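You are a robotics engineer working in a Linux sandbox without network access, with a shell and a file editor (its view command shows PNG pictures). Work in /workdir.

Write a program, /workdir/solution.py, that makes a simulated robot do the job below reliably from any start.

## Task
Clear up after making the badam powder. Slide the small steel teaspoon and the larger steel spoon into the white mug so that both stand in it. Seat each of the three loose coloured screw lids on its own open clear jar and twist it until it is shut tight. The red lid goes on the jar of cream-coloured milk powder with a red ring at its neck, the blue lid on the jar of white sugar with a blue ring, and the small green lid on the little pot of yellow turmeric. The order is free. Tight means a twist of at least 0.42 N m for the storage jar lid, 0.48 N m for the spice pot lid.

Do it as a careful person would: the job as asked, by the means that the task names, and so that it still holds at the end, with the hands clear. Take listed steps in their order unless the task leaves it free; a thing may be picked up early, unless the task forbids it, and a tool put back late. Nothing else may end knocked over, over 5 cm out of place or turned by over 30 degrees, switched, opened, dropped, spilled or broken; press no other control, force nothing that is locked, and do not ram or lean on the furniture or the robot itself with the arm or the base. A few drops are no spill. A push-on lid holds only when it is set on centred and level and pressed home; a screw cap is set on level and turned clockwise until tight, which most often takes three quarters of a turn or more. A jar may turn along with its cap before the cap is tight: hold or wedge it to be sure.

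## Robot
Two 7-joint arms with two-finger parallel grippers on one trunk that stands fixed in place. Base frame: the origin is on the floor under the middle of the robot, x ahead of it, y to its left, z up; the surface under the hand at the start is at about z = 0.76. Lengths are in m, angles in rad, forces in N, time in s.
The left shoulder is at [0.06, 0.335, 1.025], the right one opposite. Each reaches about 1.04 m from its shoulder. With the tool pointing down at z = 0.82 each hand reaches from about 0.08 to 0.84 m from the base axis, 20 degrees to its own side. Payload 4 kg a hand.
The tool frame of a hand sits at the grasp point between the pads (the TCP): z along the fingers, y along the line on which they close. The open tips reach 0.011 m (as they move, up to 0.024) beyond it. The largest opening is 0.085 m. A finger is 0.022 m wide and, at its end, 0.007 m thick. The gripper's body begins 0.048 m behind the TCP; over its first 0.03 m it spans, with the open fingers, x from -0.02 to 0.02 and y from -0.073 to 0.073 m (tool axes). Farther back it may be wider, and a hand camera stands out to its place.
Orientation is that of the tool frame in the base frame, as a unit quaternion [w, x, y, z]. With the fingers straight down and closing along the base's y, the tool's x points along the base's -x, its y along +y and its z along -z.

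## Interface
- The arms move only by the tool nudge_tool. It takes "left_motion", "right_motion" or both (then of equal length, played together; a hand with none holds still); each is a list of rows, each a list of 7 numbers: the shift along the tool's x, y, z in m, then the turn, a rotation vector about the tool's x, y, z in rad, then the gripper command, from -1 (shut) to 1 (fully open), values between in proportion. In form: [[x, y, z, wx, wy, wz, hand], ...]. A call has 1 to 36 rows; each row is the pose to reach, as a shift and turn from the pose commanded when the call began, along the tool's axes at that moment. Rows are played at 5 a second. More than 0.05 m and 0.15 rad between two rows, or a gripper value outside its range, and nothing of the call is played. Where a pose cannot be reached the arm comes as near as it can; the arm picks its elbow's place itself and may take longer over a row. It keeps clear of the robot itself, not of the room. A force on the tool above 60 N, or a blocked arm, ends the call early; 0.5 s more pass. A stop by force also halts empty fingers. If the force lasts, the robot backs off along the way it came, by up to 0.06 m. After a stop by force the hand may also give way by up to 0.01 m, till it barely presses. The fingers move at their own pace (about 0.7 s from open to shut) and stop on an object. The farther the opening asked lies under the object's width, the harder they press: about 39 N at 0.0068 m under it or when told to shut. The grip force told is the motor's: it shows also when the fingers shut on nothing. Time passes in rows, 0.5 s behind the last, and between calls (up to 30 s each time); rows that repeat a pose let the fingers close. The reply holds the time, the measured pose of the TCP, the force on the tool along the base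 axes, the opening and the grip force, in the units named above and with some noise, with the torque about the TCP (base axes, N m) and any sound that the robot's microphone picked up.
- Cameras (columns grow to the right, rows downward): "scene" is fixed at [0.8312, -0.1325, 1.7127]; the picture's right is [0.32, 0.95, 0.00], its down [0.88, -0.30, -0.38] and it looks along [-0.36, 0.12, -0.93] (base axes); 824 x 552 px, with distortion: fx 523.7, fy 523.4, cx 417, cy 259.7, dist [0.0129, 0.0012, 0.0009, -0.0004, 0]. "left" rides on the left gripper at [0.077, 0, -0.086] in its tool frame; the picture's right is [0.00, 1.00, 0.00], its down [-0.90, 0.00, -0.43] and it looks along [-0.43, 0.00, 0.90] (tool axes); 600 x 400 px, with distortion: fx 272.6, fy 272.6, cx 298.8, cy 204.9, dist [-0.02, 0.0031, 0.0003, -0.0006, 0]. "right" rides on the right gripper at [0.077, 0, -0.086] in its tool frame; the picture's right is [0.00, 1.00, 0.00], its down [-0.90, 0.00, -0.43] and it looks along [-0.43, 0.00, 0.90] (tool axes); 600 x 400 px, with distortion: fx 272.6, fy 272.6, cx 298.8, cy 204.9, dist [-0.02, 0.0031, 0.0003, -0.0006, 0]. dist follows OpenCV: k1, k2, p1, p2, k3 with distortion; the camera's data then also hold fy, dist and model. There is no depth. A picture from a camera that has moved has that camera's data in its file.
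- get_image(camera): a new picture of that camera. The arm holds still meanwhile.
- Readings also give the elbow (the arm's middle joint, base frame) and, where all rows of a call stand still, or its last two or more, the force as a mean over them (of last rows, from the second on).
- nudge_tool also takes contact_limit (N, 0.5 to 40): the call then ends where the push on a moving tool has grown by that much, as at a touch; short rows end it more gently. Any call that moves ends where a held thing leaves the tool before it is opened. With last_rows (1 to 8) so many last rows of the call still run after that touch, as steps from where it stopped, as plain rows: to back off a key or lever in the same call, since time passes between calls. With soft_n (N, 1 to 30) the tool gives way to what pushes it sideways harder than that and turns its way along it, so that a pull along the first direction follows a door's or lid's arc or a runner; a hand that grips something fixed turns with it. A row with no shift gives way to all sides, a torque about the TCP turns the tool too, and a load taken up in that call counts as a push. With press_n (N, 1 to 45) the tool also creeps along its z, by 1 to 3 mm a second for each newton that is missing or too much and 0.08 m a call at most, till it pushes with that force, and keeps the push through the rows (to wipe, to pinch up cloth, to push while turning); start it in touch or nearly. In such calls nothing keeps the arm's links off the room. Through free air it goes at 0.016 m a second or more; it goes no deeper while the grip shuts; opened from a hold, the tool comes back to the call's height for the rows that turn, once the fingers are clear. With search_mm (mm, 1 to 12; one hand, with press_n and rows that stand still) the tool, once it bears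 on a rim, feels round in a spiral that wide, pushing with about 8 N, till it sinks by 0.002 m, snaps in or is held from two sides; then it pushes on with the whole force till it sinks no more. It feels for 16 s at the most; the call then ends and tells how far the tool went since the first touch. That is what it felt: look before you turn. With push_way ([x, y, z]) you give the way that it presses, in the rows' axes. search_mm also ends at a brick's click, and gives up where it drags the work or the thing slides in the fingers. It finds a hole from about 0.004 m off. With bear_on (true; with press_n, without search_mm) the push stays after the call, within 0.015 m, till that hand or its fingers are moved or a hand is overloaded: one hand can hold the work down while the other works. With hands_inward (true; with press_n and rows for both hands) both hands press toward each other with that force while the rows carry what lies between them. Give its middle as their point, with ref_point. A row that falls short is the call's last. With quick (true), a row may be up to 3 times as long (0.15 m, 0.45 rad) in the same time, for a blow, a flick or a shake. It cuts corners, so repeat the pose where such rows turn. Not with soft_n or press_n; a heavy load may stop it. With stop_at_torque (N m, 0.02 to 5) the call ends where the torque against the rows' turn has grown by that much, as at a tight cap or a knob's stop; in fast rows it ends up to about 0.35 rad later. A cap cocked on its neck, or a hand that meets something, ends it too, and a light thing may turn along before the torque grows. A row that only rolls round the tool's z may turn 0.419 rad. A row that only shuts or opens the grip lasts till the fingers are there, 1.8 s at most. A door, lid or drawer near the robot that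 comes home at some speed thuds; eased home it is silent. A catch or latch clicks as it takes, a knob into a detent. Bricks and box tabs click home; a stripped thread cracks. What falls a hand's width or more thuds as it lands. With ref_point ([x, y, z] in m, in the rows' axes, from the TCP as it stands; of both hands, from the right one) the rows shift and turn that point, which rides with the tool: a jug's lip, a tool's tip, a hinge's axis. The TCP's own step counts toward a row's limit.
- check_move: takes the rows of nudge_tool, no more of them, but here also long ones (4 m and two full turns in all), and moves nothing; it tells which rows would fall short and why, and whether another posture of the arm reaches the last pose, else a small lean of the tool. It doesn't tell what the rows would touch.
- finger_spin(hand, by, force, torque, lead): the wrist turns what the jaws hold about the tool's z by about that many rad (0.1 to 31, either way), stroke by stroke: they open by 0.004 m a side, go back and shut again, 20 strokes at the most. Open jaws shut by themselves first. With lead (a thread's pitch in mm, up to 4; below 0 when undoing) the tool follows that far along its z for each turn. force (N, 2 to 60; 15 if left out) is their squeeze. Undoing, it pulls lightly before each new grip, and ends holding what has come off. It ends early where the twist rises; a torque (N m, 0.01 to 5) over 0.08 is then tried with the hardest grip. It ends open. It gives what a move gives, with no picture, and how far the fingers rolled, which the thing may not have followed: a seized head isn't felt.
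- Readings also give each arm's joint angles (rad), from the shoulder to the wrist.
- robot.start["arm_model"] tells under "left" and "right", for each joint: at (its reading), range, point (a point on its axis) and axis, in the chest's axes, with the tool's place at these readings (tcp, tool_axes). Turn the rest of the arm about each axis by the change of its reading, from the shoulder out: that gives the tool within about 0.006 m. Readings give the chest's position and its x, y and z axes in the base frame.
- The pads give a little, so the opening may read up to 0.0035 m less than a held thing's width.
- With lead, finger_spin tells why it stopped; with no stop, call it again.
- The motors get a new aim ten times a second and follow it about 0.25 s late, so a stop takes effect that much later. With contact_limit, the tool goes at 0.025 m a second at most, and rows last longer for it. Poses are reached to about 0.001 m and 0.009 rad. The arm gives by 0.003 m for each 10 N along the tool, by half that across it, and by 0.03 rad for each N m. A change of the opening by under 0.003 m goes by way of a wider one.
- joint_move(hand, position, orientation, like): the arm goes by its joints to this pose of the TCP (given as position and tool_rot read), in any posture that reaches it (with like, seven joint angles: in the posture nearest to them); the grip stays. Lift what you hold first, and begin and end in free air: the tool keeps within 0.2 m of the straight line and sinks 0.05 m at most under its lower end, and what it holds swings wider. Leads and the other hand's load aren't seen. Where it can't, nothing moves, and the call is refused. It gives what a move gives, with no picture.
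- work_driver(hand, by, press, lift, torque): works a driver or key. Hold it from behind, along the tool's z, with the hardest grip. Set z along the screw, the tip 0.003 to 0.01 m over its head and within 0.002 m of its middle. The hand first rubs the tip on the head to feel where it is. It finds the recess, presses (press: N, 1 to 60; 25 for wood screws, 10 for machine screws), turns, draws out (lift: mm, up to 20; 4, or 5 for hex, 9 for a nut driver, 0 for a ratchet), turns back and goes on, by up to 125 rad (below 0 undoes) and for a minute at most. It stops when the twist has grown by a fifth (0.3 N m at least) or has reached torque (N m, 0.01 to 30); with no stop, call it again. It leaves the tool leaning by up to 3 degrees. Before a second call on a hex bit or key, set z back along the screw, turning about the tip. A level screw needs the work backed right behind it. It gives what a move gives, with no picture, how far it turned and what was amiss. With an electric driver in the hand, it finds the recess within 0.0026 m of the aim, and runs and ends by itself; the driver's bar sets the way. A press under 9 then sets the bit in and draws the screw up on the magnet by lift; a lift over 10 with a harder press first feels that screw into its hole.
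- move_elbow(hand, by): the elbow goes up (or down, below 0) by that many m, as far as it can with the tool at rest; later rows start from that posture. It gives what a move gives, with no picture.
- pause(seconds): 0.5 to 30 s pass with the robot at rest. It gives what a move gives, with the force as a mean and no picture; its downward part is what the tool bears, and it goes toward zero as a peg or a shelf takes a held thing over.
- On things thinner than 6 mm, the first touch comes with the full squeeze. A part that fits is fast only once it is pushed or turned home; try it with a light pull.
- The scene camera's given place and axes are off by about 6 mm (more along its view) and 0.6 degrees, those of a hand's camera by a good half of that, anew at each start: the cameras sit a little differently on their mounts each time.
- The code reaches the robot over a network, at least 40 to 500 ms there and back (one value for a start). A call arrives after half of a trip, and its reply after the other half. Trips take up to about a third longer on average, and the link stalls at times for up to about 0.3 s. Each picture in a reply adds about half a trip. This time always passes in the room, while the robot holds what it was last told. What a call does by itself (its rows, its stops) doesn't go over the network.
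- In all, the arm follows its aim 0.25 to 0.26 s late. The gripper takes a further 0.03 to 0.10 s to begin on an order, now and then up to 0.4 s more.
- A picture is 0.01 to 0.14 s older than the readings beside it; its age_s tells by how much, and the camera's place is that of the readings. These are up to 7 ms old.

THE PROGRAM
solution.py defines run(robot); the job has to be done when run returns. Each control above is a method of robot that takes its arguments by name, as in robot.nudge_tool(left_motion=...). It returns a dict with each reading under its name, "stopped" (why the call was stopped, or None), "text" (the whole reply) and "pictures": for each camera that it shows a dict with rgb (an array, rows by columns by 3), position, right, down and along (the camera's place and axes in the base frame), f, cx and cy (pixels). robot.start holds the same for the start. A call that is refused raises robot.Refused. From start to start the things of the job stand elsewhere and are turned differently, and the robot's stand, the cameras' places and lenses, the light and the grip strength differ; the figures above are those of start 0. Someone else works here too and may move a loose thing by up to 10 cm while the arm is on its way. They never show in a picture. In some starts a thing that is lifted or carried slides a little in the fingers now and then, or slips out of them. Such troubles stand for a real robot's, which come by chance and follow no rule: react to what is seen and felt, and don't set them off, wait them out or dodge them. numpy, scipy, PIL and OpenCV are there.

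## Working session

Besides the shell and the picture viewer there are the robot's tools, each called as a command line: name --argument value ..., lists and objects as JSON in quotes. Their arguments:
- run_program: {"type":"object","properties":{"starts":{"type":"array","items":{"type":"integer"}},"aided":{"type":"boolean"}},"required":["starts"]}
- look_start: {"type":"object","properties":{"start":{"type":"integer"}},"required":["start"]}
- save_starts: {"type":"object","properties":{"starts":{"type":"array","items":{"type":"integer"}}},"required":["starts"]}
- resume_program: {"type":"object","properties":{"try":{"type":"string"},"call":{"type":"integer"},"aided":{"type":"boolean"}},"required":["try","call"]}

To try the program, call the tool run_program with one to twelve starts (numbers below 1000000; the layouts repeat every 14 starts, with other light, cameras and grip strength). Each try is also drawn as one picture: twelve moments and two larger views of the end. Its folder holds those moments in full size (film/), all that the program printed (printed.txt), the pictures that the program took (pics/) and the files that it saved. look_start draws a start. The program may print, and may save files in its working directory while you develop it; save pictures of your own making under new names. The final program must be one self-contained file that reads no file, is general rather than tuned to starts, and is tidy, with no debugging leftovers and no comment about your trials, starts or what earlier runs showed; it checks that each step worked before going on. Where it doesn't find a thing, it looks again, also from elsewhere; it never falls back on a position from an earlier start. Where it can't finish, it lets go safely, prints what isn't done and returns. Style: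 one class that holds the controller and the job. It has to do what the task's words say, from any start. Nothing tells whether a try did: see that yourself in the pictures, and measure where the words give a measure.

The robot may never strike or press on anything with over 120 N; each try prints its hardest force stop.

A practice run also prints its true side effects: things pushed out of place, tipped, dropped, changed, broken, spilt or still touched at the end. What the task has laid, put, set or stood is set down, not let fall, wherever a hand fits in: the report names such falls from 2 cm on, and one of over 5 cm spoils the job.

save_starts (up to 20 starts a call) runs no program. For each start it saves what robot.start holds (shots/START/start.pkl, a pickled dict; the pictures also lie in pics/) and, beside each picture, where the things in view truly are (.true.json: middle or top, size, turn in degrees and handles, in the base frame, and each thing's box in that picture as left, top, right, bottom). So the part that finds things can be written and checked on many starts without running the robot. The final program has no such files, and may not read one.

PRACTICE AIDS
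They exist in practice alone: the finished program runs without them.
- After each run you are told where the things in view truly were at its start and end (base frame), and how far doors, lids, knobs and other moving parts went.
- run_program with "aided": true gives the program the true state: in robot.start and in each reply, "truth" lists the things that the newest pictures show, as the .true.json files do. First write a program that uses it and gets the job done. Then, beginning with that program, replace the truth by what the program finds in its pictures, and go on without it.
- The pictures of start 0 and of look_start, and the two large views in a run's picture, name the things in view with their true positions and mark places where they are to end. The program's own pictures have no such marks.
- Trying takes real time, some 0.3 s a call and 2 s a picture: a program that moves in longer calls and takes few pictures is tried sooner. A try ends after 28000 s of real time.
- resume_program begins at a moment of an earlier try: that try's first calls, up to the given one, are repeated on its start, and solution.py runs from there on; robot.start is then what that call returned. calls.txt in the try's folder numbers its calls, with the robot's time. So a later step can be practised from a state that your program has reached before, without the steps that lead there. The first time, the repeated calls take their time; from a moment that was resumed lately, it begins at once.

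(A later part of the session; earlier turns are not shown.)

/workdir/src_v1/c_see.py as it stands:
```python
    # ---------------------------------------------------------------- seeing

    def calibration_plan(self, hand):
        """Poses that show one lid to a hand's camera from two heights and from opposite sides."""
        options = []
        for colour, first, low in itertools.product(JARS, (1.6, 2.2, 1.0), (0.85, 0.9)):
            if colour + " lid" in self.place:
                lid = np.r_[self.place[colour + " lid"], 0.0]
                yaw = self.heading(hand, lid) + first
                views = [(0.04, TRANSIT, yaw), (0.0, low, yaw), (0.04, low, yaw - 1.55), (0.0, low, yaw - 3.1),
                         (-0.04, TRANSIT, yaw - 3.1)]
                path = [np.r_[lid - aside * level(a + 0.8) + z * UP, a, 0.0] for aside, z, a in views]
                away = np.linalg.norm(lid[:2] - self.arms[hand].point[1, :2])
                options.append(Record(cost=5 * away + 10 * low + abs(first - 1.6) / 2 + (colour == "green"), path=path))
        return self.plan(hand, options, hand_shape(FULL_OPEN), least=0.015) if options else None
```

```bash
cd /workdir && cat src/a_head.py src/a_vision.py
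```

```text
"""Stand two spoons in a mug and screw three lids tight on their jars.

A tool pose is five numbers: x, y, z, yaw, pitch. The fingers always close
along a level line. At pitch 0 they point down, with the camera on the side
that yaw names; a growing pitch swings them toward that side, camera on top.
"""
import itertools
from contextlib import suppress
from types import SimpleNamespace as Record

import cv2
import numpy as np
from scipy import ndimage
from scipy.optimize import least_squares
from scipy.spatial.distance import cdist
from scipy.spatial.transform import Rotation

TABLE = 0.76          # height of the table top
TRANSIT = 0.99        # lowest tool height for moves by the joints
CARRY = 0.163         # height of a carried lid's top above the table
FULL_OPEN = 0.085
SHUT = 0.0
GIVE = 0.0012         # how far two hands give, together, for each newton between them
UP = np.array([0.0, 0.0, 1.0])
OTHER = {"left": "right", "right": "left"}

# Sizes of the things; heights are above the table.
LID_HEIGHT = 0.015
SEATED = 0.0068       # top of a lid above the rim, seated but not yet turned
TAKE_UPTURNED = -0.8  # pitch at which a lid that lies upside down is gripped; it is let go at its jar's tip_over
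STORAGE_JAR = Record(radius=0.045, rim=0.123, ring=0.107, ring_radius=0.039, lid_radius=0.0405,
                     opening=FULL_OPEN, tilt=0.22, hold_height=0.082, hold_pitch=1.47, hold_short=0.014,
                     wedged=True, tip_over=1.34, tight=0.42)
SPICE_POT = Record(radius=0.028, rim=0.088, ring=0.072, ring_radius=0.0238, lid_radius=0.025,
                   opening=0.068, tilt=0.3, hold_height=0.045, hold_pitch=1.42, hold_short=0.010,
                   wedged=False, tip_over=1.25, tight=0.48)
JARS = {"red": STORAGE_JAR, "blue": STORAGE_JAR, "green": SPICE_POT}
MUG = Record(radius=0.039, rim=0.095, floor=0.007, handle_reach=0.078, handle_top=0.088)
SPOONS = {"teaspoon": Record(length=0.14, width=0.029, handle=0.009, grips=(0.02, 0.016), side=-0.012),
          "spoon": Record(length=0.189, width=0.039, handle=0.0115, grips=(0.045, 0.035, 0.055), side=0.009)}
SPOON_OPENING = 0.032
JOBS = ("red", "blue", "teaspoon", "spoon", "green")
TRIES = 7             # for each job
WORKSPACE = Record(middle=np.array([0.68, 0.05]), reach=0.45)
NEARBY = 0.13         # how far round its last place a thing is looked for first
MOVED = 0.012         # a thing found this far from where it was planned for needs a new plan


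def wrap(angle):
    return (angle + np.pi) % (2 * np.pi) - np.pi


def level(yaw):
    """Level unit vector toward yaw."""
    return np.array([np.cos(yaw), np.sin(yaw), 0.0])


def attitude(yaw, pitch):
    """Tool axes as the columns of a matrix; takes arrays too."""
    cy, sy, cp, sp = np.cos(yaw), np.sin(yaw), np.cos(pitch), np.sin(pitch)
    x = np.stack([cy * cp, sy * cp, sp], -1)
    y = np.stack([sy, -cy, 0 * cy], -1)
    z = np.stack([cy * sp, sy * sp, -cp], -1)
    return np.stack([x, y, z], -1)


def pose_for(point, yaw, pitch, on_tool=(0.0, 0.0, 0.0)):
    """The pose that brings a point given in tool axes to a point in the room."""
    return np.r_[point - attitude(yaw, pitch) @ on_tool, yaw, pitch]


def shifted(pose, by):
    return pose + np.r_[by, 0.0, 0.0]


def at_height(pose, z):
    return shifted(pose, UP * (z - pose[2]))


def fingertip(opening):
    """How far the fingertips reach beyond the tool's point at an opening."""
    return 0.024 - 0.013 * (opening / FULL_OPEN) ** 2.3


def pinch_pose(point, yaw, pitch, opening):
    """The pose with the lowest edge of the fingertips at the height of a point."""
    return pose_for(point + UP * 0.011 * abs(np.sin(pitch)), yaw, pitch, (0, 0, fingertip(opening)))


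def hand_shape(opening, load=()):
    """The hand and its load as balls in tool axes: x, y, z, radius, and 1 if it is meant to touch."""
    half, tip, shut = opening / 2, fingertip(opening), 1 - opening / FULL_OPEN
    joint = np.array([half + 0.026, tip - 0.051])
    knuckle = np.array([0.063 - 0.008 * shut ** 2, -0.087 + 0.024 * shut])
    finger = [(0.0075, half + 0.0035, tip - 0.0035, 0.0035, 1), (0.005, half + 0.008, tip - 0.028, 0.008, 1),
              (0.009, *joint, 0.009, 0), (0.008, *(joint + knuckle) / 2, 0.01, 0), (0.008, *knuckle, 0.011, 0)]
    fingers = [(x * a, y * b, *rest) for x, y, *rest in finger for a in (-1, 1) for b in (-1, 1)]
    body = [(0, 0, -0.088, 0.036), (0, 0, -0.12, 0.039), (0, 0, -0.155, 0.039), (0, 0, -0.19, 0.04),
            (0, 0, -0.23, 0.042), (0, 0, -0.27, 0.05), (0, 0, -0.31, 0.055)]
    plug = [(-0.04, y, z, 0.014) for y in (-0.006, 0.006) for z in (-0.096, -0.111)]
    camera = [(0.084, 0, -0.1, 0.021), (0.055, 0, -0.108, 0.02)]
    camera += [(0.062, y, -0.155, 0.024) for y in (-0.027, 0, 0.027)]
    return np.array(fingers + [(*ball, 0) for ball in body + plug + camera] + [(*ball, 1) for ball in load])



def project(view, points):
    """Column and row at which a view shows points; far outside the picture for those behind it."""
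    x, y, z = np.moveaxis((points - view.position) @ view.axes, -1, 0)
    x, y = np.clip([x, y] / np.maximum(z, 1e-6), -2, 2)
    k1, k2, p1, p2, k3 = view.dist
    r2 = x * x + y * y
    stretch = 1 + r2 * (k1 + r2 * (k2 + r2 * k3))
    return (view.f * (x * stretch + 2 * p1 * x * y + p2 * (r2 + 2 * x * x)) + view.cx,
            view.fy * (y * stretch + 2 * p2 * x * y + p1 * (r2 + 2 * y * y)) + view.cy)


def colours_at(view, points):
    """Colours that a view shows at a grid of points; NaN outside the picture."""
    columns, rows = np.float32(project(view, points))
    return cv2.remap(view.rgb, columns, rows, cv2.INTER_LINEAR, borderValue=(np.nan,) * 3)


def remounted(view, error):
    """The view of a camera that sits shifted and turned by error, six numbers in its own axes."""
    return Record(**{**vars(view), "position": view.position + view.axes @ error[:3],
                     "axes": view.axes @ Rotation.from_rotvec(error[3:]).as_matrix()})


def tint(rgb, colour):
    """How strongly pixels show a colour, whatever white glare lies on them."""
    r, g, b = np.moveaxis(rgb, -1, 0)
    if colour == "red":
        return r - g - 0.7 * np.abs(g - b)
    if colour == "blue":
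        return b - r + 0.3 * (g - r)
    if colour == "green":
        return 2 * g - r - b - np.abs(r - b) / 2
    return np.minimum(np.minimum(r, g), b)


def flatten(view, middle, height, reach, cell):
    """A map of the plane at a height round a point, rows along x, and the place of its first cell."""
    steps = np.arange(-reach, reach + cell / 2, cell)
    grid = np.stack(np.meshgrid(middle[0] + steps, middle[1] + steps, [TABLE + height], indexing="ij"), -1)[:, :, 0]
    return colours_at(view, grid), grid[0, 0, :2]


def slid(image, by):
    """An image with each cell taken from a fraction of cells farther on."""
    return cv2.warpAffine(image, np.float32([[1, 0, -by[1]], [0, 1, -by[0]]]), image.shape[1::-1],
                          borderValue=(np.nan,) * 3)


def pile(maps, offsets):
    """Mean of maps, each taken from a whole number of cells farther on."""
    total = np.zeros_like(maps[0])
    rows, columns = total.shape
    for image, (i, j) in zip(maps, np.rint(offsets).astype(int)):
        total[max(0, -i):rows - max(0, i), max(0, -j):columns - max(0, j)] += \
            image[max(0, i):rows + min(0, i), max(0, j):columns + min(0, j)]
    return total / len(maps)


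def peak(score, origin, cell):
    """The highest score in a map and its place."""
    index = np.unravel_index(np.argmax(score), score.shape)
    return score[index], origin + cell * np.array(index)


def match_circle(view, circle, middle, reach):
    """Score from 0 to 1 and place of the best match for a coloured disc or ring within reach of a point."""
    cell, gap = 0.002, 2.2
    rgb, origin = flatten(view, middle, circle.height, reach + circle.radius + 0.008, cell)
    strength = ndimage.gaussian_filter(tint(rgb, circle.colour), 0.6)
    normals = [level(angle)[:2] for angle in np.arange(36) * np.pi / 18]
    answers = []
    for normal in normals:
        inside, outside = slid(strength, -gap * normal), slid(strength, gap * normal)
        if circle.kind == "disc":
            answer = np.minimum(inside - outside, inside - 10) / 40
        elif circle.kind == "ring":
            answer = np.minimum(strength - np.maximum(inside, outside), strength + 3) / 16
        else:
            answer = np.minimum(strength - (inside + outside) / 2, 2 * (strength - inside) + 4) / 14
        answers.append(np.nan_to_num(np.clip(answer, -0.3, 1)))
    return peak(pile(answers, np.array(normals) * circle.radius / cell), origin, cell)


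def spoon_pattern(length):
    """For a spoon's handle and for its bowl, which lies toward x: the outline as points with outward
    directions, the points where steel glints, and the points just outside where the table is calm."""
    sides = np.array([(x, side * (0.0225 - 0.016 * x), side * np.pi / 2)
                      for x in np.linspace(-0.47, 0.16, 12) for side in (-1, 1)])
    bowl = np.array([(0.345 + 0.158 * np.cos(a), 0.104 * np.sin(a), np.arctan2(0.158 * np.sin(a), 0.104 * np.cos(a)))
                     for a in np.linspace(-2.75, 2.75, 20)])
    sides, bowl = sides * [length, length, 1], bowl * [length, length, 1]
    end = np.array([(-0.485, 0.0), (-0.46, 0.0)]) * length
    beyond = np.array([(-length / 2 - gap, 0.0) for gap in (0.008, 0.014, 0.02)])
    hollow = np.array([(0.28, 0.0), (0.35, 0.0), (0.43, 0.0)]) * length
    around = bowl[::2, :2] + 0.008 * np.c_[np.cos(bowl[::2, 2]), np.sin(bowl[::2, 2])]
    return (sides, end, beyond), (bowl, hollow, around)


def match_spoon(view, length, middle, reach, cell, yaws, taken=()):
    """Score, and x, y and yaw, of the best match for a spoon within reach of a point but off the places taken."""
    rgb, origin = flatten(view, middle, 0.055 * length, reach + 0.5 * length + 0.025, cell)
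    rgb = ndimage.gaussian_filter(rgb, (0.6, 0.6, 0))
    warmth = ndimage.gaussian_filter((rgb[..., 0] - rgb[..., 1]) / (rgb[..., 0] + rgb[..., 1] + 30), 0.001 / cell)
    down, across = np.gradient(np.log(rgb.sum(2) + 90), cell)
    steep, facing = np.hypot(down, across), np.arctan2(across, down)
    busy = ndimage.gaussian_filter(steep, 0.0015 / cell)
    busy = np.nan_to_num(np.float32(busy / (busy + 25)), nan=0.5)
    answers = []
    for angle in np.arange(24) * np.pi / 12:
        step = level(angle)[:2] * 0.002 / cell
        edge = steep / (steep + 20) * (np.cos(facing - angle) ** 6 - 0.3)
        steel = np.clip((slid(warmth, step) - slid(warmth, -step)) / 0.05, -1, 1)
        answers.append(np.nan_to_num(np.float32(edge + 0.1 * steel)))
    places = origin + cell * np.moveaxis(np.indices(busy.shape), 0, -1)
    free = np.abs(places - middle[:2]).max(2) <= reach
    for place in taken:
        free &= np.linalg.norm(places - place[:2], axis=2) > 0.04
    best = (0.0, None)
    for yaw in yaws:
        turn = np.array([level(yaw)[:2], level(yaw + np.pi / 2)[:2]]) / cell
        product = free
        for outline, glints, calm in spoon_pattern(length):
            edges = [answers[i] for i in np.rint((outline[:, 2] + yaw) * 12 / np.pi).astype(int) % 24]
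            product = product * np.maximum(0, pile(edges, outline[:, :2] @ turn)
                                           + 0.3 * pile([busy] * len(glints), glints @ turn)
                                           - 0.4 * pile([busy] * len(calm), calm @ turn))
        score, place = peak(np.sqrt(product), origin, cell)
        if score >= best[0]:
            best = score, np.r_[place, wrap(yaw)]
    return best


def trace(view, circle, span, middle, axes, radius):
    """Find a circle's outline within span of where it is expected, round middle in the x-y plane of axes.

    Returns rows of a ray in the camera's axes and how far below the circle that bit of outline lies:
    a lid is outlined by its top edge where its wall faces away, and elsewhere by its bottom edge.
    """
    outward = np.array([axes @ level(angle) for angle in np.arange(120) * np.pi / 60])
    drop = LID_HEIGHT * (outward @ (view.position - middle) > radius) * (circle.kind == "disc")
    feet = middle + radius * outward - drop[:, None] * axes[:, 2]
    pixel = np.linalg.norm(middle - view.position) / view.f
    steps = np.arange(-span - 3 * pixel, span + 3 * pixel, pixel / 4)
    rgb = colours_at(view, feet[:, None] + steps[:, None] * outward[:, None])
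    strength = tint(rgb, circle.colour)
    if circle.kind == "disc":
        falls = [np.maximum(0, -ndimage.gaussian_filter1d(np.maximum(profile, 0), 3, order=1))
                 for profile in (strength, 300 * strength / (rgb.sum(2) + 40))]
        answer = 4 * np.sqrt(falls[0] * falls[1])
    else:
        width = 0.0012 / pixel * 4 + 2
        answer = -width ** 2 * ndimage.gaussian_filter1d(strength, width, order=2, truncate=3)
    answer = np.nan_to_num(answer)
    best = answer.argmax(1)
    weight = np.maximum(0, answer - 0.6 * answer.max(1, keepdims=True))
    weight *= np.abs(np.arange(len(steps)) - best[:, None]) < 9
    found = weight @ steps / (weight.sum(1) + 1e-9) - 0.4 * pixel * (circle.kind == "disc")
    clear = (answer.max(1) > 3) & (np.abs(found) < span) & ~np.isnan(strength).any(1)
    return np.c_[(feet + found[:, None] * outward - view.position) @ view.axes, drop][clear]


def misfit(view, outline, middle, axes, radius):
    """How far each traced ray passes outside a circle round middle in the x-y plane of axes."""
    eye, rays = (view.position - middle) @ axes, outline[:, :3] @ view.axes.T @ axes
    hits = eye[:2] - rays[:, :2] * ((eye[2] + outline[:, 3]) / rays[:, 2])[:, None]
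    return np.linalg.norm(hits, axis=1) - radius


def best_fit(errors, start):
    """Parameters that make errors, given in metres, small; wild ones count for little."""
    for scale in (0.0015, 0.0004):
        start = least_squares(errors, start, loss="cauchy", f_scale=scale, x_scale=0.001).x
    return start


def fit_circle(view, circle, shape_of, start, spans):
    """Fit the parameters from which shape_of gives a circle's middle, axes and radius to its outline in a view.

    Returns them with the share of the whole outline that agrees.
    """
    for span in spans:
        outline = trace(view, circle, span, *shape_of(start))
        if len(outline) < 20:
            return start, 0.0
        start = best_fit(lambda guess: misfit(view, outline, *shape_of(guess)), start)
    tolerance = 1.5 * np.linalg.norm(shape_of(start)[0] - view.position) / view.f
    return start, np.sum(np.abs(misfit(view, outline, *shape_of(start))) < tolerance) / 120


def lying(circle):
    """The shape_of for a level circle at its usual height, with x, y and the radius as the parameters."""
    return lambda guess: (np.r_[guess[:2], TABLE + circle.height], np.eye(3), guess[2])


def fit_mount(views, circle, places):
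    """A camera's mounting error from views of one lid found at places; also the lid's place and the misfit."""
    fit = np.r_[np.zeros(6), np.mean(places, 0), circle.radius]
    for span in (0.005, 0.002):
        outlines = [trace(remounted(view, fit[:6]), circle, span, *lying(circle)(np.r_[place, fit[8]]))
                    for view, place in zip(views, places)]

        def errors(guess):
            seen = [misfit(remounted(view, guess[:6]), outline, *lying(circle)(guess[6:]))
                    for view, outline in zip(views, outlines)]
            return np.concatenate(seen + [0.06 * guess[:3], 0.04 * guess[3:6]])

        fit = best_fit(errors, fit)
        places = [fit[6:8]] * len(views)
    return fit[:6], fit[6:8], np.percentile(np.abs(errors(fit)), 80)


def fit_offset(view, seen, true):
    """The least mounting error that explains why a view shows the true points at the seen ones."""
    def errors(guess):
        pixels = np.subtract(project(remounted(view, guess), true), project(view, seen))
        return np.r_[pixels.ravel(), 60 * guess[:3], 40 * guess[3:]]

    return least_squares(errors, np.zeros(6), x_scale=0.001).x
```

```bash
cd /workdir && cat src/b_motion.py
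```

```text
class ClearUp:
    """The controller and the job. A step that fails raises RuntimeError."""

    def __init__(self, robot):
        self.robot = robot
        self.state = robot.start
        self.arms = {hand: self.read_arm(hand) for hand in OTHER}
        self.opening = dict.fromkeys(OTHER, FULL_OPEN)
        self.aim = {hand: self.measured(hand) for hand in OTHER}
        self.mount = {camera: np.zeros(6) for camera in ("scene", *OTHER)}
        self.calibrated = {}  # the lid on which each hand's camera was calibrated
        self.place = {}      # x, y of each known thing, and for a spoon the yaw toward its bowl
        self.unseen = set()  # things that were not found at their places
        self.empty = {name: [] for name in SPOONS}  # places at which a close look has found no spoon
        self.load = {}       # what each hand carries, and where it came from
        self.way_in = {}     # the poses by which a hand came to a jar's side
        self.capped = set()  # colours whose lid sits on its jar, tight or not
        self.done = set()

    # ------------------------------------------------------------ kinematics

    def read_arm(self, hand):
        model = self.robot.start["arm_model"][hand]
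        chest = np.array(self.robot.start["chest position"])
        axis = np.array(model["axis"])
        axis /= np.linalg.norm(axis, axis=1, keepdims=True)
        limits = np.array(model["range"]) + [0.1, -0.1]
        limits[3, 0] = 0.3
        return Record(at=np.array(model["at"]), low=limits[:, 0], high=limits[:, 1], axis=axis,
                      cross=np.cross(np.eye(3), axis[:, None]), point=np.array(model["point"]) + chest,
                      tcp=np.array(model["tcp"]) + chest, axes=np.array(model["tool_axes"]).T)

    def chain(self, hand, q):
        """Tool position and axes, and each joint's point and axis, for arrays of joint angles."""
        arm = self.arms[hand]
        turn, shift = np.broadcast_to(np.eye(3), q.shape[:-1] + (3, 3)), 0.0
        points, spins = [], []
        for i, cross in enumerate(arm.cross):
            points.append(turn @ arm.point[i] + shift)
            spins.append(turn @ arm.axis[i])
            angle = (q[..., i] - arm.at[i])[..., None, None]
            turn = turn @ (np.eye(3) + np.sin(angle) * cross + (1 - np.cos(angle)) * (cross @ cross))
            shift = points[-1] - turn @ arm.point[i]
        return turn @ arm.tcp + shift, turn @ arm.axes, np.stack(points, -2), np.stack(spins, -2)

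    def solve(self, hand, q, poses, steps):
        """Least joint motion from each q to each pose, and whether it gets there."""
        arm = self.arms[hand]
        goal, low, high = attitude(poses[:, 3], poses[:, 4]), np.minimum(arm.low, q), np.maximum(arm.high, q)
        for _ in range(steps):
            tcp, axes, points, spins = self.chain(hand, q)
            error = np.c_[poses[:, :3] - tcp, 0.15 * np.cross(axes, goal, axis=1).sum(2)]
            reached = (np.linalg.norm(error, axis=1) < 5e-4) & ((axes * goal).sum((1, 2)) > 2)
            jacobian = np.concatenate([np.cross(spins, tcp[:, None] - points), 0.3 * spins], 2)
            for _ in range(2):
                square = jacobian.transpose(0, 2, 1) @ jacobian + 2e-5 * np.eye(6)
                change = (jacobian @ np.linalg.solve(square, error[..., None]))[..., 0]
                jacobian[((q <= low) & (change < 0)) | ((q >= high) & (change > 0))] = 0
            change /= np.maximum(1, np.abs(change).max(1, keepdims=True) / 0.3)
            q = np.clip(q + change, low, high)
        return q, reached

    def heading(self, hand, point):
        """Direction from a hand's shoulder to a point."""
        away = np.asarray(point)[..., :2] - self.arms[hand].point[1, :2]
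        return np.arctan2(away[..., 1], away[..., 0])

    def posture(self, hand, poses, swivel):
        """Joint angles for poses, with the elbow up and swung out by about swivel."""
        arm = self.arms[hand]
        sign = arm.axis[0, 2]
        heading = self.heading(hand, poses[:, :3] - 0.3 * attitude(poses[:, 3], poses[:, 4])[..., 2])
        roll = wrap(poses[:, 3] - heading)
        q = np.tile([0.0, 0.6, 0.0, 1.5, 0.0, 1.04, 0.0], (len(poses), 1))
        q[:, 0], q[:, 2] = sign * heading + 0.6 * swivel, -swivel
        q[:, 5] -= poses[:, 4] * np.cos(roll)
        q[:, 6] = sign * roll
        return self.solve(hand, np.clip(q, arm.low, arm.high), poses, 25)

    # -------------------------------------------------------------- planning

    def obstacles(self, touch=()):
        """The known things as upright cylinders: x, y, radius, height, and 1 if they may be touched."""
        found = [(0.0, 0.0, 0.045, 1.0, 0)]  # the robot's own mast
        for name, place in self.place.items():
            colour, _, kind = name.rpartition(" ")
            if kind == "lid":
                parts = [(place, JARS[colour].lid_radius, LID_HEIGHT)]
            elif kind == "jar":
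                parts = [(place, JARS[colour].radius, JARS[colour].rim + SEATED)]
            elif kind == "mug":
                parts = [(place, MUG.radius, MUG.rim)]
                found.append((*place, MUG.handle_reach, MUG.handle_top, 1))
                if "mug" not in touch:
                    parts += [(place, 0.4 * SPOONS[spoon].length, 0.92 * SPOONS[spoon].length)
                              for spoon in SPOONS if spoon in self.done]
            else:
                half = level(place[2])[:2] * (SPOONS[name].length / 2 - 0.01)
                parts = [(place[:2] + half * s, 0.018 if s > 0.5 else 0.009, 0.015) for s in np.linspace(-1, 1, 9)]
            found += [(*middle, radius, height, name in touch) for middle, radius, height in parts]
        return np.array(found)

    def balls(self, hand, q, shape):
        """The balls that cover a hand and its arm at each row of q, as hand_shape lists them."""
        tcp, axes, points, _ = self.chain(hand, q)
        share = np.linspace(0, 1, 6)[:, None]
        links = [points[:, None, a] * (1 - share) + points[:, None, b] * share for a, b in ((1, 3), (3, 5))]
        on_hand = tcp[:, None] + shape[:, :3] @ axes.transpose(0, 2, 1)
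        sizes = np.r_[shape[:, 3:], np.tile([0.056, 0], (12, 1))]
        return np.c_[np.concatenate([on_hand] + links, 1).reshape(-1, 3), np.tile(sizes, (len(q), 1))]

    def other_arm(self, hand):
        other = OTHER[hand]
        return self.balls(other, self.joints(other)[None], hand_shape(self.opening[other]))

    def clearance(self, hand, q, shape, things, other):
        """Least gap, over the rows of q, to the things and the other arm's balls; to the table only if it is tight."""
        balls = self.balls(hand, q, shape)
        radii, touches = balls[:, 3:4], balls[:, 4:]
        beside = cdist(balls[:, :2], things[:, :2]) - things[:, 2]
        above = balls[:, 2:3] - TABLE - things[:, 3]
        gap = np.where((beside > 0) & (above > 0), np.hypot(beside, above), np.maximum(beside, above))
        table = (balls[:, 2:3] - radii - TABLE + touches).min()
        return min(table if table < 0.003 else 1.0, (gap - radii + touches * things[:, 4]).min(),
                   (cdist(balls[:, :3], other[:, :3]) - radii - other[:, 3]).min())

    def plan(self, hand, options, shape, touch=(), from_here=False, other=None, least=0.003):
        """The cheapest option whose path the arm can follow without touching anything, or None.

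        An option has a cost and a path of poses. It comes back with the joint angles along it.
        """
        swivels = (0.0,) if from_here else (0.0, -0.5, 0.5)
        options = [Record(**vars(option), swivel=swivel, hand=hand) for option in options for swivel in swivels]
        paths = np.array([option.path for option in options])
        if from_here:
            q, able = np.tile(self.joints(hand), (len(paths), 1)), np.ones(len(paths), bool)
            here = np.tile(self.pose(hand, paths[0, 0, 3]), (len(paths), 1, 1))
            paths = np.concatenate([here, paths], 1)
        else:
            q, able = self.posture(hand, paths[:, 0], np.array([option.swivel for option in options]))
        track, marks = [q], [0]
        for start, end in zip(paths.transpose(1, 0, 2), paths.transpose(1, 0, 2)[1:]):
            steps = int(np.ceil((np.abs(end - start) / [0.04, 0.04, 0.03, 0.3, 0.2]).max())) or 1
            for i in range(1, steps + 1):
                q = q.copy()
                if able.any():
                    q[able], able[able] = self.solve(hand, q[able], (start + (end - start) * i / steps)[able], 5)
                track.append(q)
            marks.append(len(track) - 1)
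        track = np.stack(track, 1)
        things, other, best = self.obstacles(touch), self.other_arm(hand) if other is None else other, None
        for i in sorted(np.flatnonzero(able), key=lambda i: options[i].cost):
            option = options[i]
            if best and option.cost >= best.cost:
                break
            option.q, option.marks = track[i], marks
            option.gap = self.clearance(hand, track[i, int(from_here):], shape, things, other)
            room = np.minimum(track[i] - self.arms[hand].low, self.arms[hand].high - track[i]).min()
            option.cost += 120 * max(0.0, 0.018 - option.gap) + 3 * max(0.0, 0.25 - room) + 0.2 * abs(option.swivel)
            if option.gap >= least and (not best or option.cost < best.cost):
                best = option
        return best

    # ---------------------------------------------------------------- moving

    def joints(self, hand):
        return np.array(self.state[hand + "_joint angles"])

    def measured(self, hand):
        w, x, y, z = self.state[hand + "_tool_rot"]
        return np.array(self.state[hand + "_position"]), Rotation.from_quat([x, y, z, w]).as_matrix()

    def pose(self, hand, near_yaw=0.0):
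        """The pose that a hand is aimed at, with its yaw within half a turn of near_yaw."""
        position, axes = self.aim[hand]
        yaw = near_yaw + wrap(np.arctan2(axes[0, 1], -axes[1, 1]) - near_yaw)
        return np.r_[position, yaw, np.arctan2(axes[2, 0], -axes[2, 2])]

    def command(self, name, **arguments):
        try:
            self.state = getattr(self.robot, name)(**arguments)
        except self.robot.Refused as refusal:
            raise RuntimeError(f"{name} was refused: {refusal}") from None
        return self.state["stopped"]

    def move(self, hand, *path, step=0.04, turn=0.13, rest=0, **feel):
        """Go through poses in straight lines. Returns True if a stop asked for in feel ended it."""
        poses = [self.pose(hand, path[0][3])]
        for goal in path:
            span = goal - poses[-1]
            count = int(np.ceil(max(np.linalg.norm(span[:3]) / step, np.linalg.norm(span[3:]) / turn))) or 1
            poses += [goal - span * (count - i) / count for i in range(1, count + 1)]
        poses = poses[1:] + [poses[-1]] * rest
        grip = 2 * self.opening[hand] / FULL_OPEN - 1
        for first in range(0, len(poses), 36):
            origin, axes = self.aim[hand]
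            rows = []
            for pose in poses[first:first + 36]:
                self.aim[hand] = pose[:3], attitude(*pose[3:])
                turned = Rotation.from_matrix(axes.T @ self.aim[hand][1]).as_rotvec()
                rows.append(np.r_[(pose[:3] - origin) @ axes, turned, grip].tolist())
            try:
                stopped = self.command("nudge_tool", **{hand + "_motion": rows}, **feel)
            except RuntimeError:
                self.aim[hand] = origin, axes
                raise
            position, axes = self.measured(hand)
            astray = (np.linalg.norm(position - self.aim[hand][0]) > 0.025
                      or np.trace(axes.T @ self.aim[hand][1]) < 2.97)
            if stopped or astray or "press_n" in feel:
                self.aim[hand] = position, axes
            if stopped and "asked" in stopped:
                return True
            if stopped or astray:
                raise RuntimeError(f"the {hand} hand stopped short: {stopped}")
        return False

    def settle(self, hand, pose):
        """Go to a pose in free air, and take out any offset that earlier touches have left."""
        for _ in range(3):
            self.move(hand, pose, step=0.025, rest=2)
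            if np.linalg.norm(self.measured(hand)[0] - pose[:3]) < 0.0017:
                break
            self.aim[hand] = self.measured(hand)

    def set_grip(self, hand, opening):
        """Open or shut the fingers; returns the opening that they come to."""
        self.opening[hand] = opening
        self.move(hand, self.pose(hand))
        return self.state[hand + "_opening"]

    def travel(self, hand, goal, load=()):
        """Go through free air to the posture goal, over whatever stands between."""
        start = self.joints(hand)
        if np.abs(goal - start).max() < 0.05:
            return
        shape, things, other = hand_shape(self.opening[hand], load), self.obstacles(), self.other_arm(hand)
        routes = [[goal]] + [[start + (goal - start) * share - np.eye(7)[1] * lift, goal]
                             for lift in (0.2, 0.45) for share in (0.5, 0.15, 0.85)]
        gaps = [self.clearance(hand, np.concatenate([np.linspace(a, b, 16)[1:] for a, b in
                                                     zip([start] + route, route)]), shape, things, other)
                for route in routes]
        if max(gaps) < 0.003:
            raise RuntimeError(f"there is no free way for the {hand} arm")
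        wanted = min(0.03, max(gaps) - 0.003)
        for q in next(route for route, gap in zip(routes, gaps) if gap >= wanted):
            position, axes = self.chain(hand, q)[:2]
            x, y, z, w = Rotation.from_matrix(axes).as_quat().tolist()
            stopped = self.command("joint_move", hand=hand, position=position.tolist(),
                                   orientation=[w, x, y, z], like=q.tolist())
            self.aim[hand] = self.measured(hand)
            if stopped:
                raise RuntimeError(f"the {hand} arm stopped on its way: {stopped}")

    def withdraw(self, hand, touch=()):
        """Bring a hand up to the transit height, by the way it came or else backing out along its fingers."""
        here, way = self.pose(hand), self.way_in.pop(hand, None)
        if here[2] > TRANSIT - 0.01:
            return
        if way:
            depth = np.linalg.norm((here - way[-1])[:3])
            self.move(hand, *[pose for pose in way[-2::-1] if np.linalg.norm((pose - way[-1])[:3]) > depth], way[0],
                      step=0.025)
            return
        inward = -level(self.heading(hand, here))
        options = []
        for back, pull, steepen in itertools.product((0.04, 0.025, 0.06, 0.0), (0.0, 0.04, 0.08, 0.14), (0.0, 0.3, 0.6)):
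            out = shifted(here, -back * attitude(*here[3:])[:, 2])
            top = at_height(shifted(out, pull * inward), max(TRANSIT, out[2]))
            top[4] -= steepen * np.clip(here[4], -1, 1)
            half = (out + top) / 2
            half[4] = (out[4] + 2 * top[4]) / 3
            options.append(Record(cost=10 * abs(back - 0.04) + 4 * pull + steepen / 2, path=[out, half, top]))
        way = self.plan(hand, options, hand_shape(self.opening[hand]), touch, from_here=True, least=-1) or options[0]
        self.move(hand, way.path[0], step=0.02)
        self.move(hand, *way.path[1:])

    def park_posture(self, hand):
        """Beside the robot, out of the other arm's way and of the scene camera's view."""
        shoulder = self.arms[hand].point[1]
        pose = np.array([[shoulder[0] + 0.25, shoulder[1] * 1.35, 1.06, 0.0, 0.25]])
        return self.posture(hand, pose, np.zeros(1))[0][0]

    def park(self, hand):
        self.withdraw(hand)
        self.travel(hand, self.park_posture(hand))
```

```bash
cd /workdir && cat src/c_see.py
```

```text
    # ---------------------------------------------------------------- seeing

    def look(self, camera):
        picture = self.robot.get_image(camera=camera)["pictures"][camera]
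        view = Record(rgb=np.float32(picture["rgb"]), position=np.array(picture["position"]),
                      axes=np.array([picture[axis] for axis in ("right", "down", "along")]).T,
                      f=picture["f"], fy=picture.get("fy", picture["f"]), cx=picture["cx"], cy=picture["cy"],
                      dist=picture.get("dist", np.zeros(5)))
        return remounted(view, self.mount[camera])

    def circle(self, name):
        """The circle by which a round thing is known: a lid's top, an open jar's ring, the mug's rim."""
        if name == "mug":
            return Record(kind="rim", colour="white", radius=MUG.radius - 0.001, height=MUG.rim)
        colour, part = name.split()
        jar = JARS[colour]
        if part == "ring" or (part == "jar" and colour not in self.capped):
            return Record(kind="ring", colour=colour, radius=jar.ring_radius, height=jar.ring)
        return Record(kind="disc", colour=colour, radius=jar.lid_radius,
                      height=LID_HEIGHT if part == "lid" else jar.rim + 0.005)

    def spot_spoon(self, view, name, middle, reach, least):
        """Where a view shows a spoon lying, or None. What may be the other spoon is passed over.

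        If middle has a yaw, it is where the spoon is known to lie, and just there a faint match will do.
        """
        length, rival = SPOONS[name].length, next(other for other in SPOONS if other != name)
        fine, faint = np.linspace(-0.1, 0.1, 13), None
        taken = [self.place[rival]] if rival in self.place and rival not in self.unseen else []
        if len(middle) == 3:
            score, place = match_spoon(view, length, middle, 0.008, 0.001, middle[2] + fine)
            if score > 0.27:
                faint, least = place, max(least, score + 0.06)
        else:
            taken += self.empty[name]
        for _ in range(2):
            score, place = match_spoon(view, length, middle, reach, 0.002, np.arange(120) * np.pi / 60, taken)
            if score < least:
                break
            near = place[2] + fine
            if rival in self.done or match_spoon(view, SPOONS[rival].length, place, 0.035, 0.002, near)[0] < score:
                return match_spoon(view, length, place, 0.005, 0.001, near)[1]
            taken.append(place)
        return faint

    def spot(self, view, name, middle, reach, whole=False):
        """Where a view shows a thing within reach of a point, or None; with whole, it must be all in sight."""
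        if name in SPOONS:
            return self.spot_spoon(view, name, middle, reach, 0.4 if whole else 0.38)
        circle = self.circle(name)
        score, place = match_circle(view, circle, middle, reach)
        if score < ((0.8 if name == "mug" else 0.6) if whole else 0.45):
            return None
        fit, share = fit_circle(view, circle, lying(circle), np.r_[place, circle.radius], (0.004, 0.002))
        return fit[:2] if share > 0.4 and abs(fit[2] / circle.radius - 1) < 0.12 else None

    def find(self, hand, name):
        """Measure a thing's place with a hand's camera."""
        place = self.spot(self.look(hand), name, self.place[name], NEARBY)
        if place is None:
            self.unseen.add(name)
            self.empty.get(name, []).append(self.place[name])
            raise RuntimeError(f"the {name} is not to be seen where it was")
        self.unseen.discard(name)
        self.place[name] = place

    def upside_down(self, hand, name):
        """Whether a hand's camera shows a lid as a bright rim round a shaded hollow."""
        circle = self.circle(name)
        around = np.array([level(angle) for angle in np.arange(60) * np.pi / 30])
        radii = circle.radius - np.array([0.0008, 0.0016, 0.0024, 0.0055, 0.007])
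        points = np.r_[self.place[name], TABLE + circle.height] + radii[:, None, None] * around
        bright = colours_at(self.look(hand), points).max(2)
        return np.nanmedian(bright[:3].max(0) / (bright[3:].mean(0) + 1)) > 1.2

    def find_held_lid(self, hand, colour, pitch):
        """The middle of a held lid's top in tool axes, and the tool's pitch that holds the lid level."""
        position, axes = self.measured(hand)
        circle = self.circle(colour + " lid")

        def shape_of(guess):
            return position + axes @ guess[:3], axes @ attitude(0.0, guess[3]).T, circle.radius

        fit, share = fit_circle(self.look(hand), circle, shape_of,
                                np.r_[self.lid_on_tool(JARS[colour], pitch), pitch], (0.014, 0.006, 0.002))
        if share < 0.6 or abs(fit[3] - pitch) > 0.3:
            raise RuntimeError(f"the {colour} lid does not lie well in the fingers")
        return fit[:3], fit[3]

    def things(self):
        """The names of the things that should be standing or lying on the table."""
        return ([colour + " jar" for colour in JARS] + [colour + " lid" for colour in JARS if colour not in self.capped]
                + ["mug"] + [name for name in SPOONS if name not in self.done])

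    def missing(self):
        return [name for name in self.things() if name not in self.place or name in self.unseen]

    def take_in(self, view, names, middle, reach):
        """Bring the places of things up to date from one view; small differences leave finer measurements alone."""
        for name in names:
            place = None if name in self.missing() else self.spot(view, name, self.place[name], NEARBY, whole=True)
            if place is None:
                place = self.spot(view, name, middle, reach, whole=True)
            if place is not None:
                self.unseen.discard(name)
                if name not in self.place or self.differ(place, self.place[name]):
                    self.place[name] = place

    @staticmethod
    def differ(place, other):
        change = place - other
        return np.linalg.norm(change[:2]) > MOVED or np.any(np.abs(wrap(change[2:])) > 0.15)

    def review(self, view):
        """Check in a view which jars bear their lids, and that no spoon lies beside the mug."""
        for colour in JARS:
            jar = self.place.get(colour + " jar")
            if jar is None:
                continue
            if self.spot(view, colour + " ring", jar, 0.03, whole=True) is not None:
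                self.capped.discard(colour)
                self.done.discard(colour)
            elif self.spot(view, colour + " top", jar, 0.03, whole=True) is not None:
                self.capped.add(colour)
                self.place.pop(colour + " lid", None)
        for name in self.done & set(SPOONS):
            if self.spot(view, name, self.place["mug"], 0.2, whole=True) is not None:
                self.done.remove(name)

    def survey(self):
        """With the arms parked, find all things: in the scene picture, and what that misses from the hands."""
        view = self.look("scene")
        self.review(view)
        self.take_in(view, self.things(), WORKSPACE.middle, WORKSPACE.reach)
        for hand in OTHER:
            side = np.sign(self.arms[hand].point[1, 1])
            for ahead, aside in ((0.45, 0.1), (0.45, 0.32), (0.72, 0.32), (0.72, 0.1)):
                pose = np.array([ahead, side * aside, TRANSIT + 0.07, 0.0, 0.45])
                q, able = self.posture(hand, pose[None], np.zeros(1))
                if self.missing() and able[0]:
                    self.travel(hand, q[0])
                    self.take_in(self.look(hand), self.missing(), pose[:2] + [0.06, 0.0], 0.25)
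            self.park(hand)

    def calibration_plan(self, hand):
        """Poses that show one lid to a hand's camera from two heights and from opposite sides."""
        options = []
        for colour, first, low in itertools.product(JARS, (1.6, 2.2, 1.0), (0.85, 0.9)):
            if colour + " lid" in self.place:
                lid = np.r_[self.place[colour + " lid"], 0.0]
                yaw = self.heading(hand, lid) + first
                views = [(0.04, TRANSIT, yaw), (0.0, low, yaw), (0.04, low, yaw - 1.55), (0.0, low, yaw - 3.1),
                         (-0.04, TRANSIT, yaw - 3.1)]
                path = [np.r_[lid - aside * level(a + 0.8) + z * UP, a, 0.0] for aside, z, a in views]
                away = np.linalg.norm(lid[:2] - self.arms[hand].point[1, :2])
                cost = 5 * away + 10 * low + abs(first - 1.6) / 2 + (colour == "green")
                options.append(Record(cost=cost, path=path, name=colour + " lid"))
        return self.plan(hand, options, hand_shape(FULL_OPEN), least=0.015) if options else None

    def calibrate_hand(self, hand):
        """Learn how a hand's camera really sits."""
        plan = self.calibration_plan(hand)
        if not plan:
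            raise RuntimeError(f"there is no lid to show to the {hand} camera")
        self.mount[hand] = np.zeros(6)
        self.travel(hand, plan.q[0])
        views, places = [], []
        for pose in plan.path:
            self.move(hand, pose, rest=4)
            views.append(self.look(hand))
            places.append(self.spot(views[-1], plan.name, self.place[plan.name], NEARBY))
        self.park(hand)
        if any(place is None for place in places) or np.ptp(places, axis=0).max() > 0.025:
            raise RuntimeError(f"the {plan.name} did not keep still for the {hand} camera")
        mount, place, spread = fit_mount(views, self.circle(plan.name), places)
        if spread > 0.0012:
            raise RuntimeError(f"the pictures of the {hand} camera do not agree")
        self.mount[hand], self.place[plan.name] = mount, place
        self.calibrated[hand] = plan.name

    def calibrate(self):
        """Calibrate the hands' cameras, then the scene camera by the lids that they have measured."""
        for hand in OTHER:
            if hand not in self.calibrated:
                self.calibrate_hand(hand)
        names = set(self.calibrated.values()) & set(self.place)
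        self.mount["scene"] = np.zeros(6)
        view = self.look("scene")
        pairs = [(self.spot(view, name, self.place[name], 0.04), self.place[name]) for name in names]
        points = [[np.r_[place, TABLE + LID_HEIGHT] for place in pair] for pair in pairs if pair[0] is not None]
        if points:
            self.mount["scene"] = fit_offset(view, *np.swapaxes(points, 0, 1))
            view = remounted(view, self.mount["scene"])
            for name in set(self.place) - names:
                place = self.spot(view, name, self.place[name], 0.04)
                self.place[name] = self.place[name] if place is None else place
```

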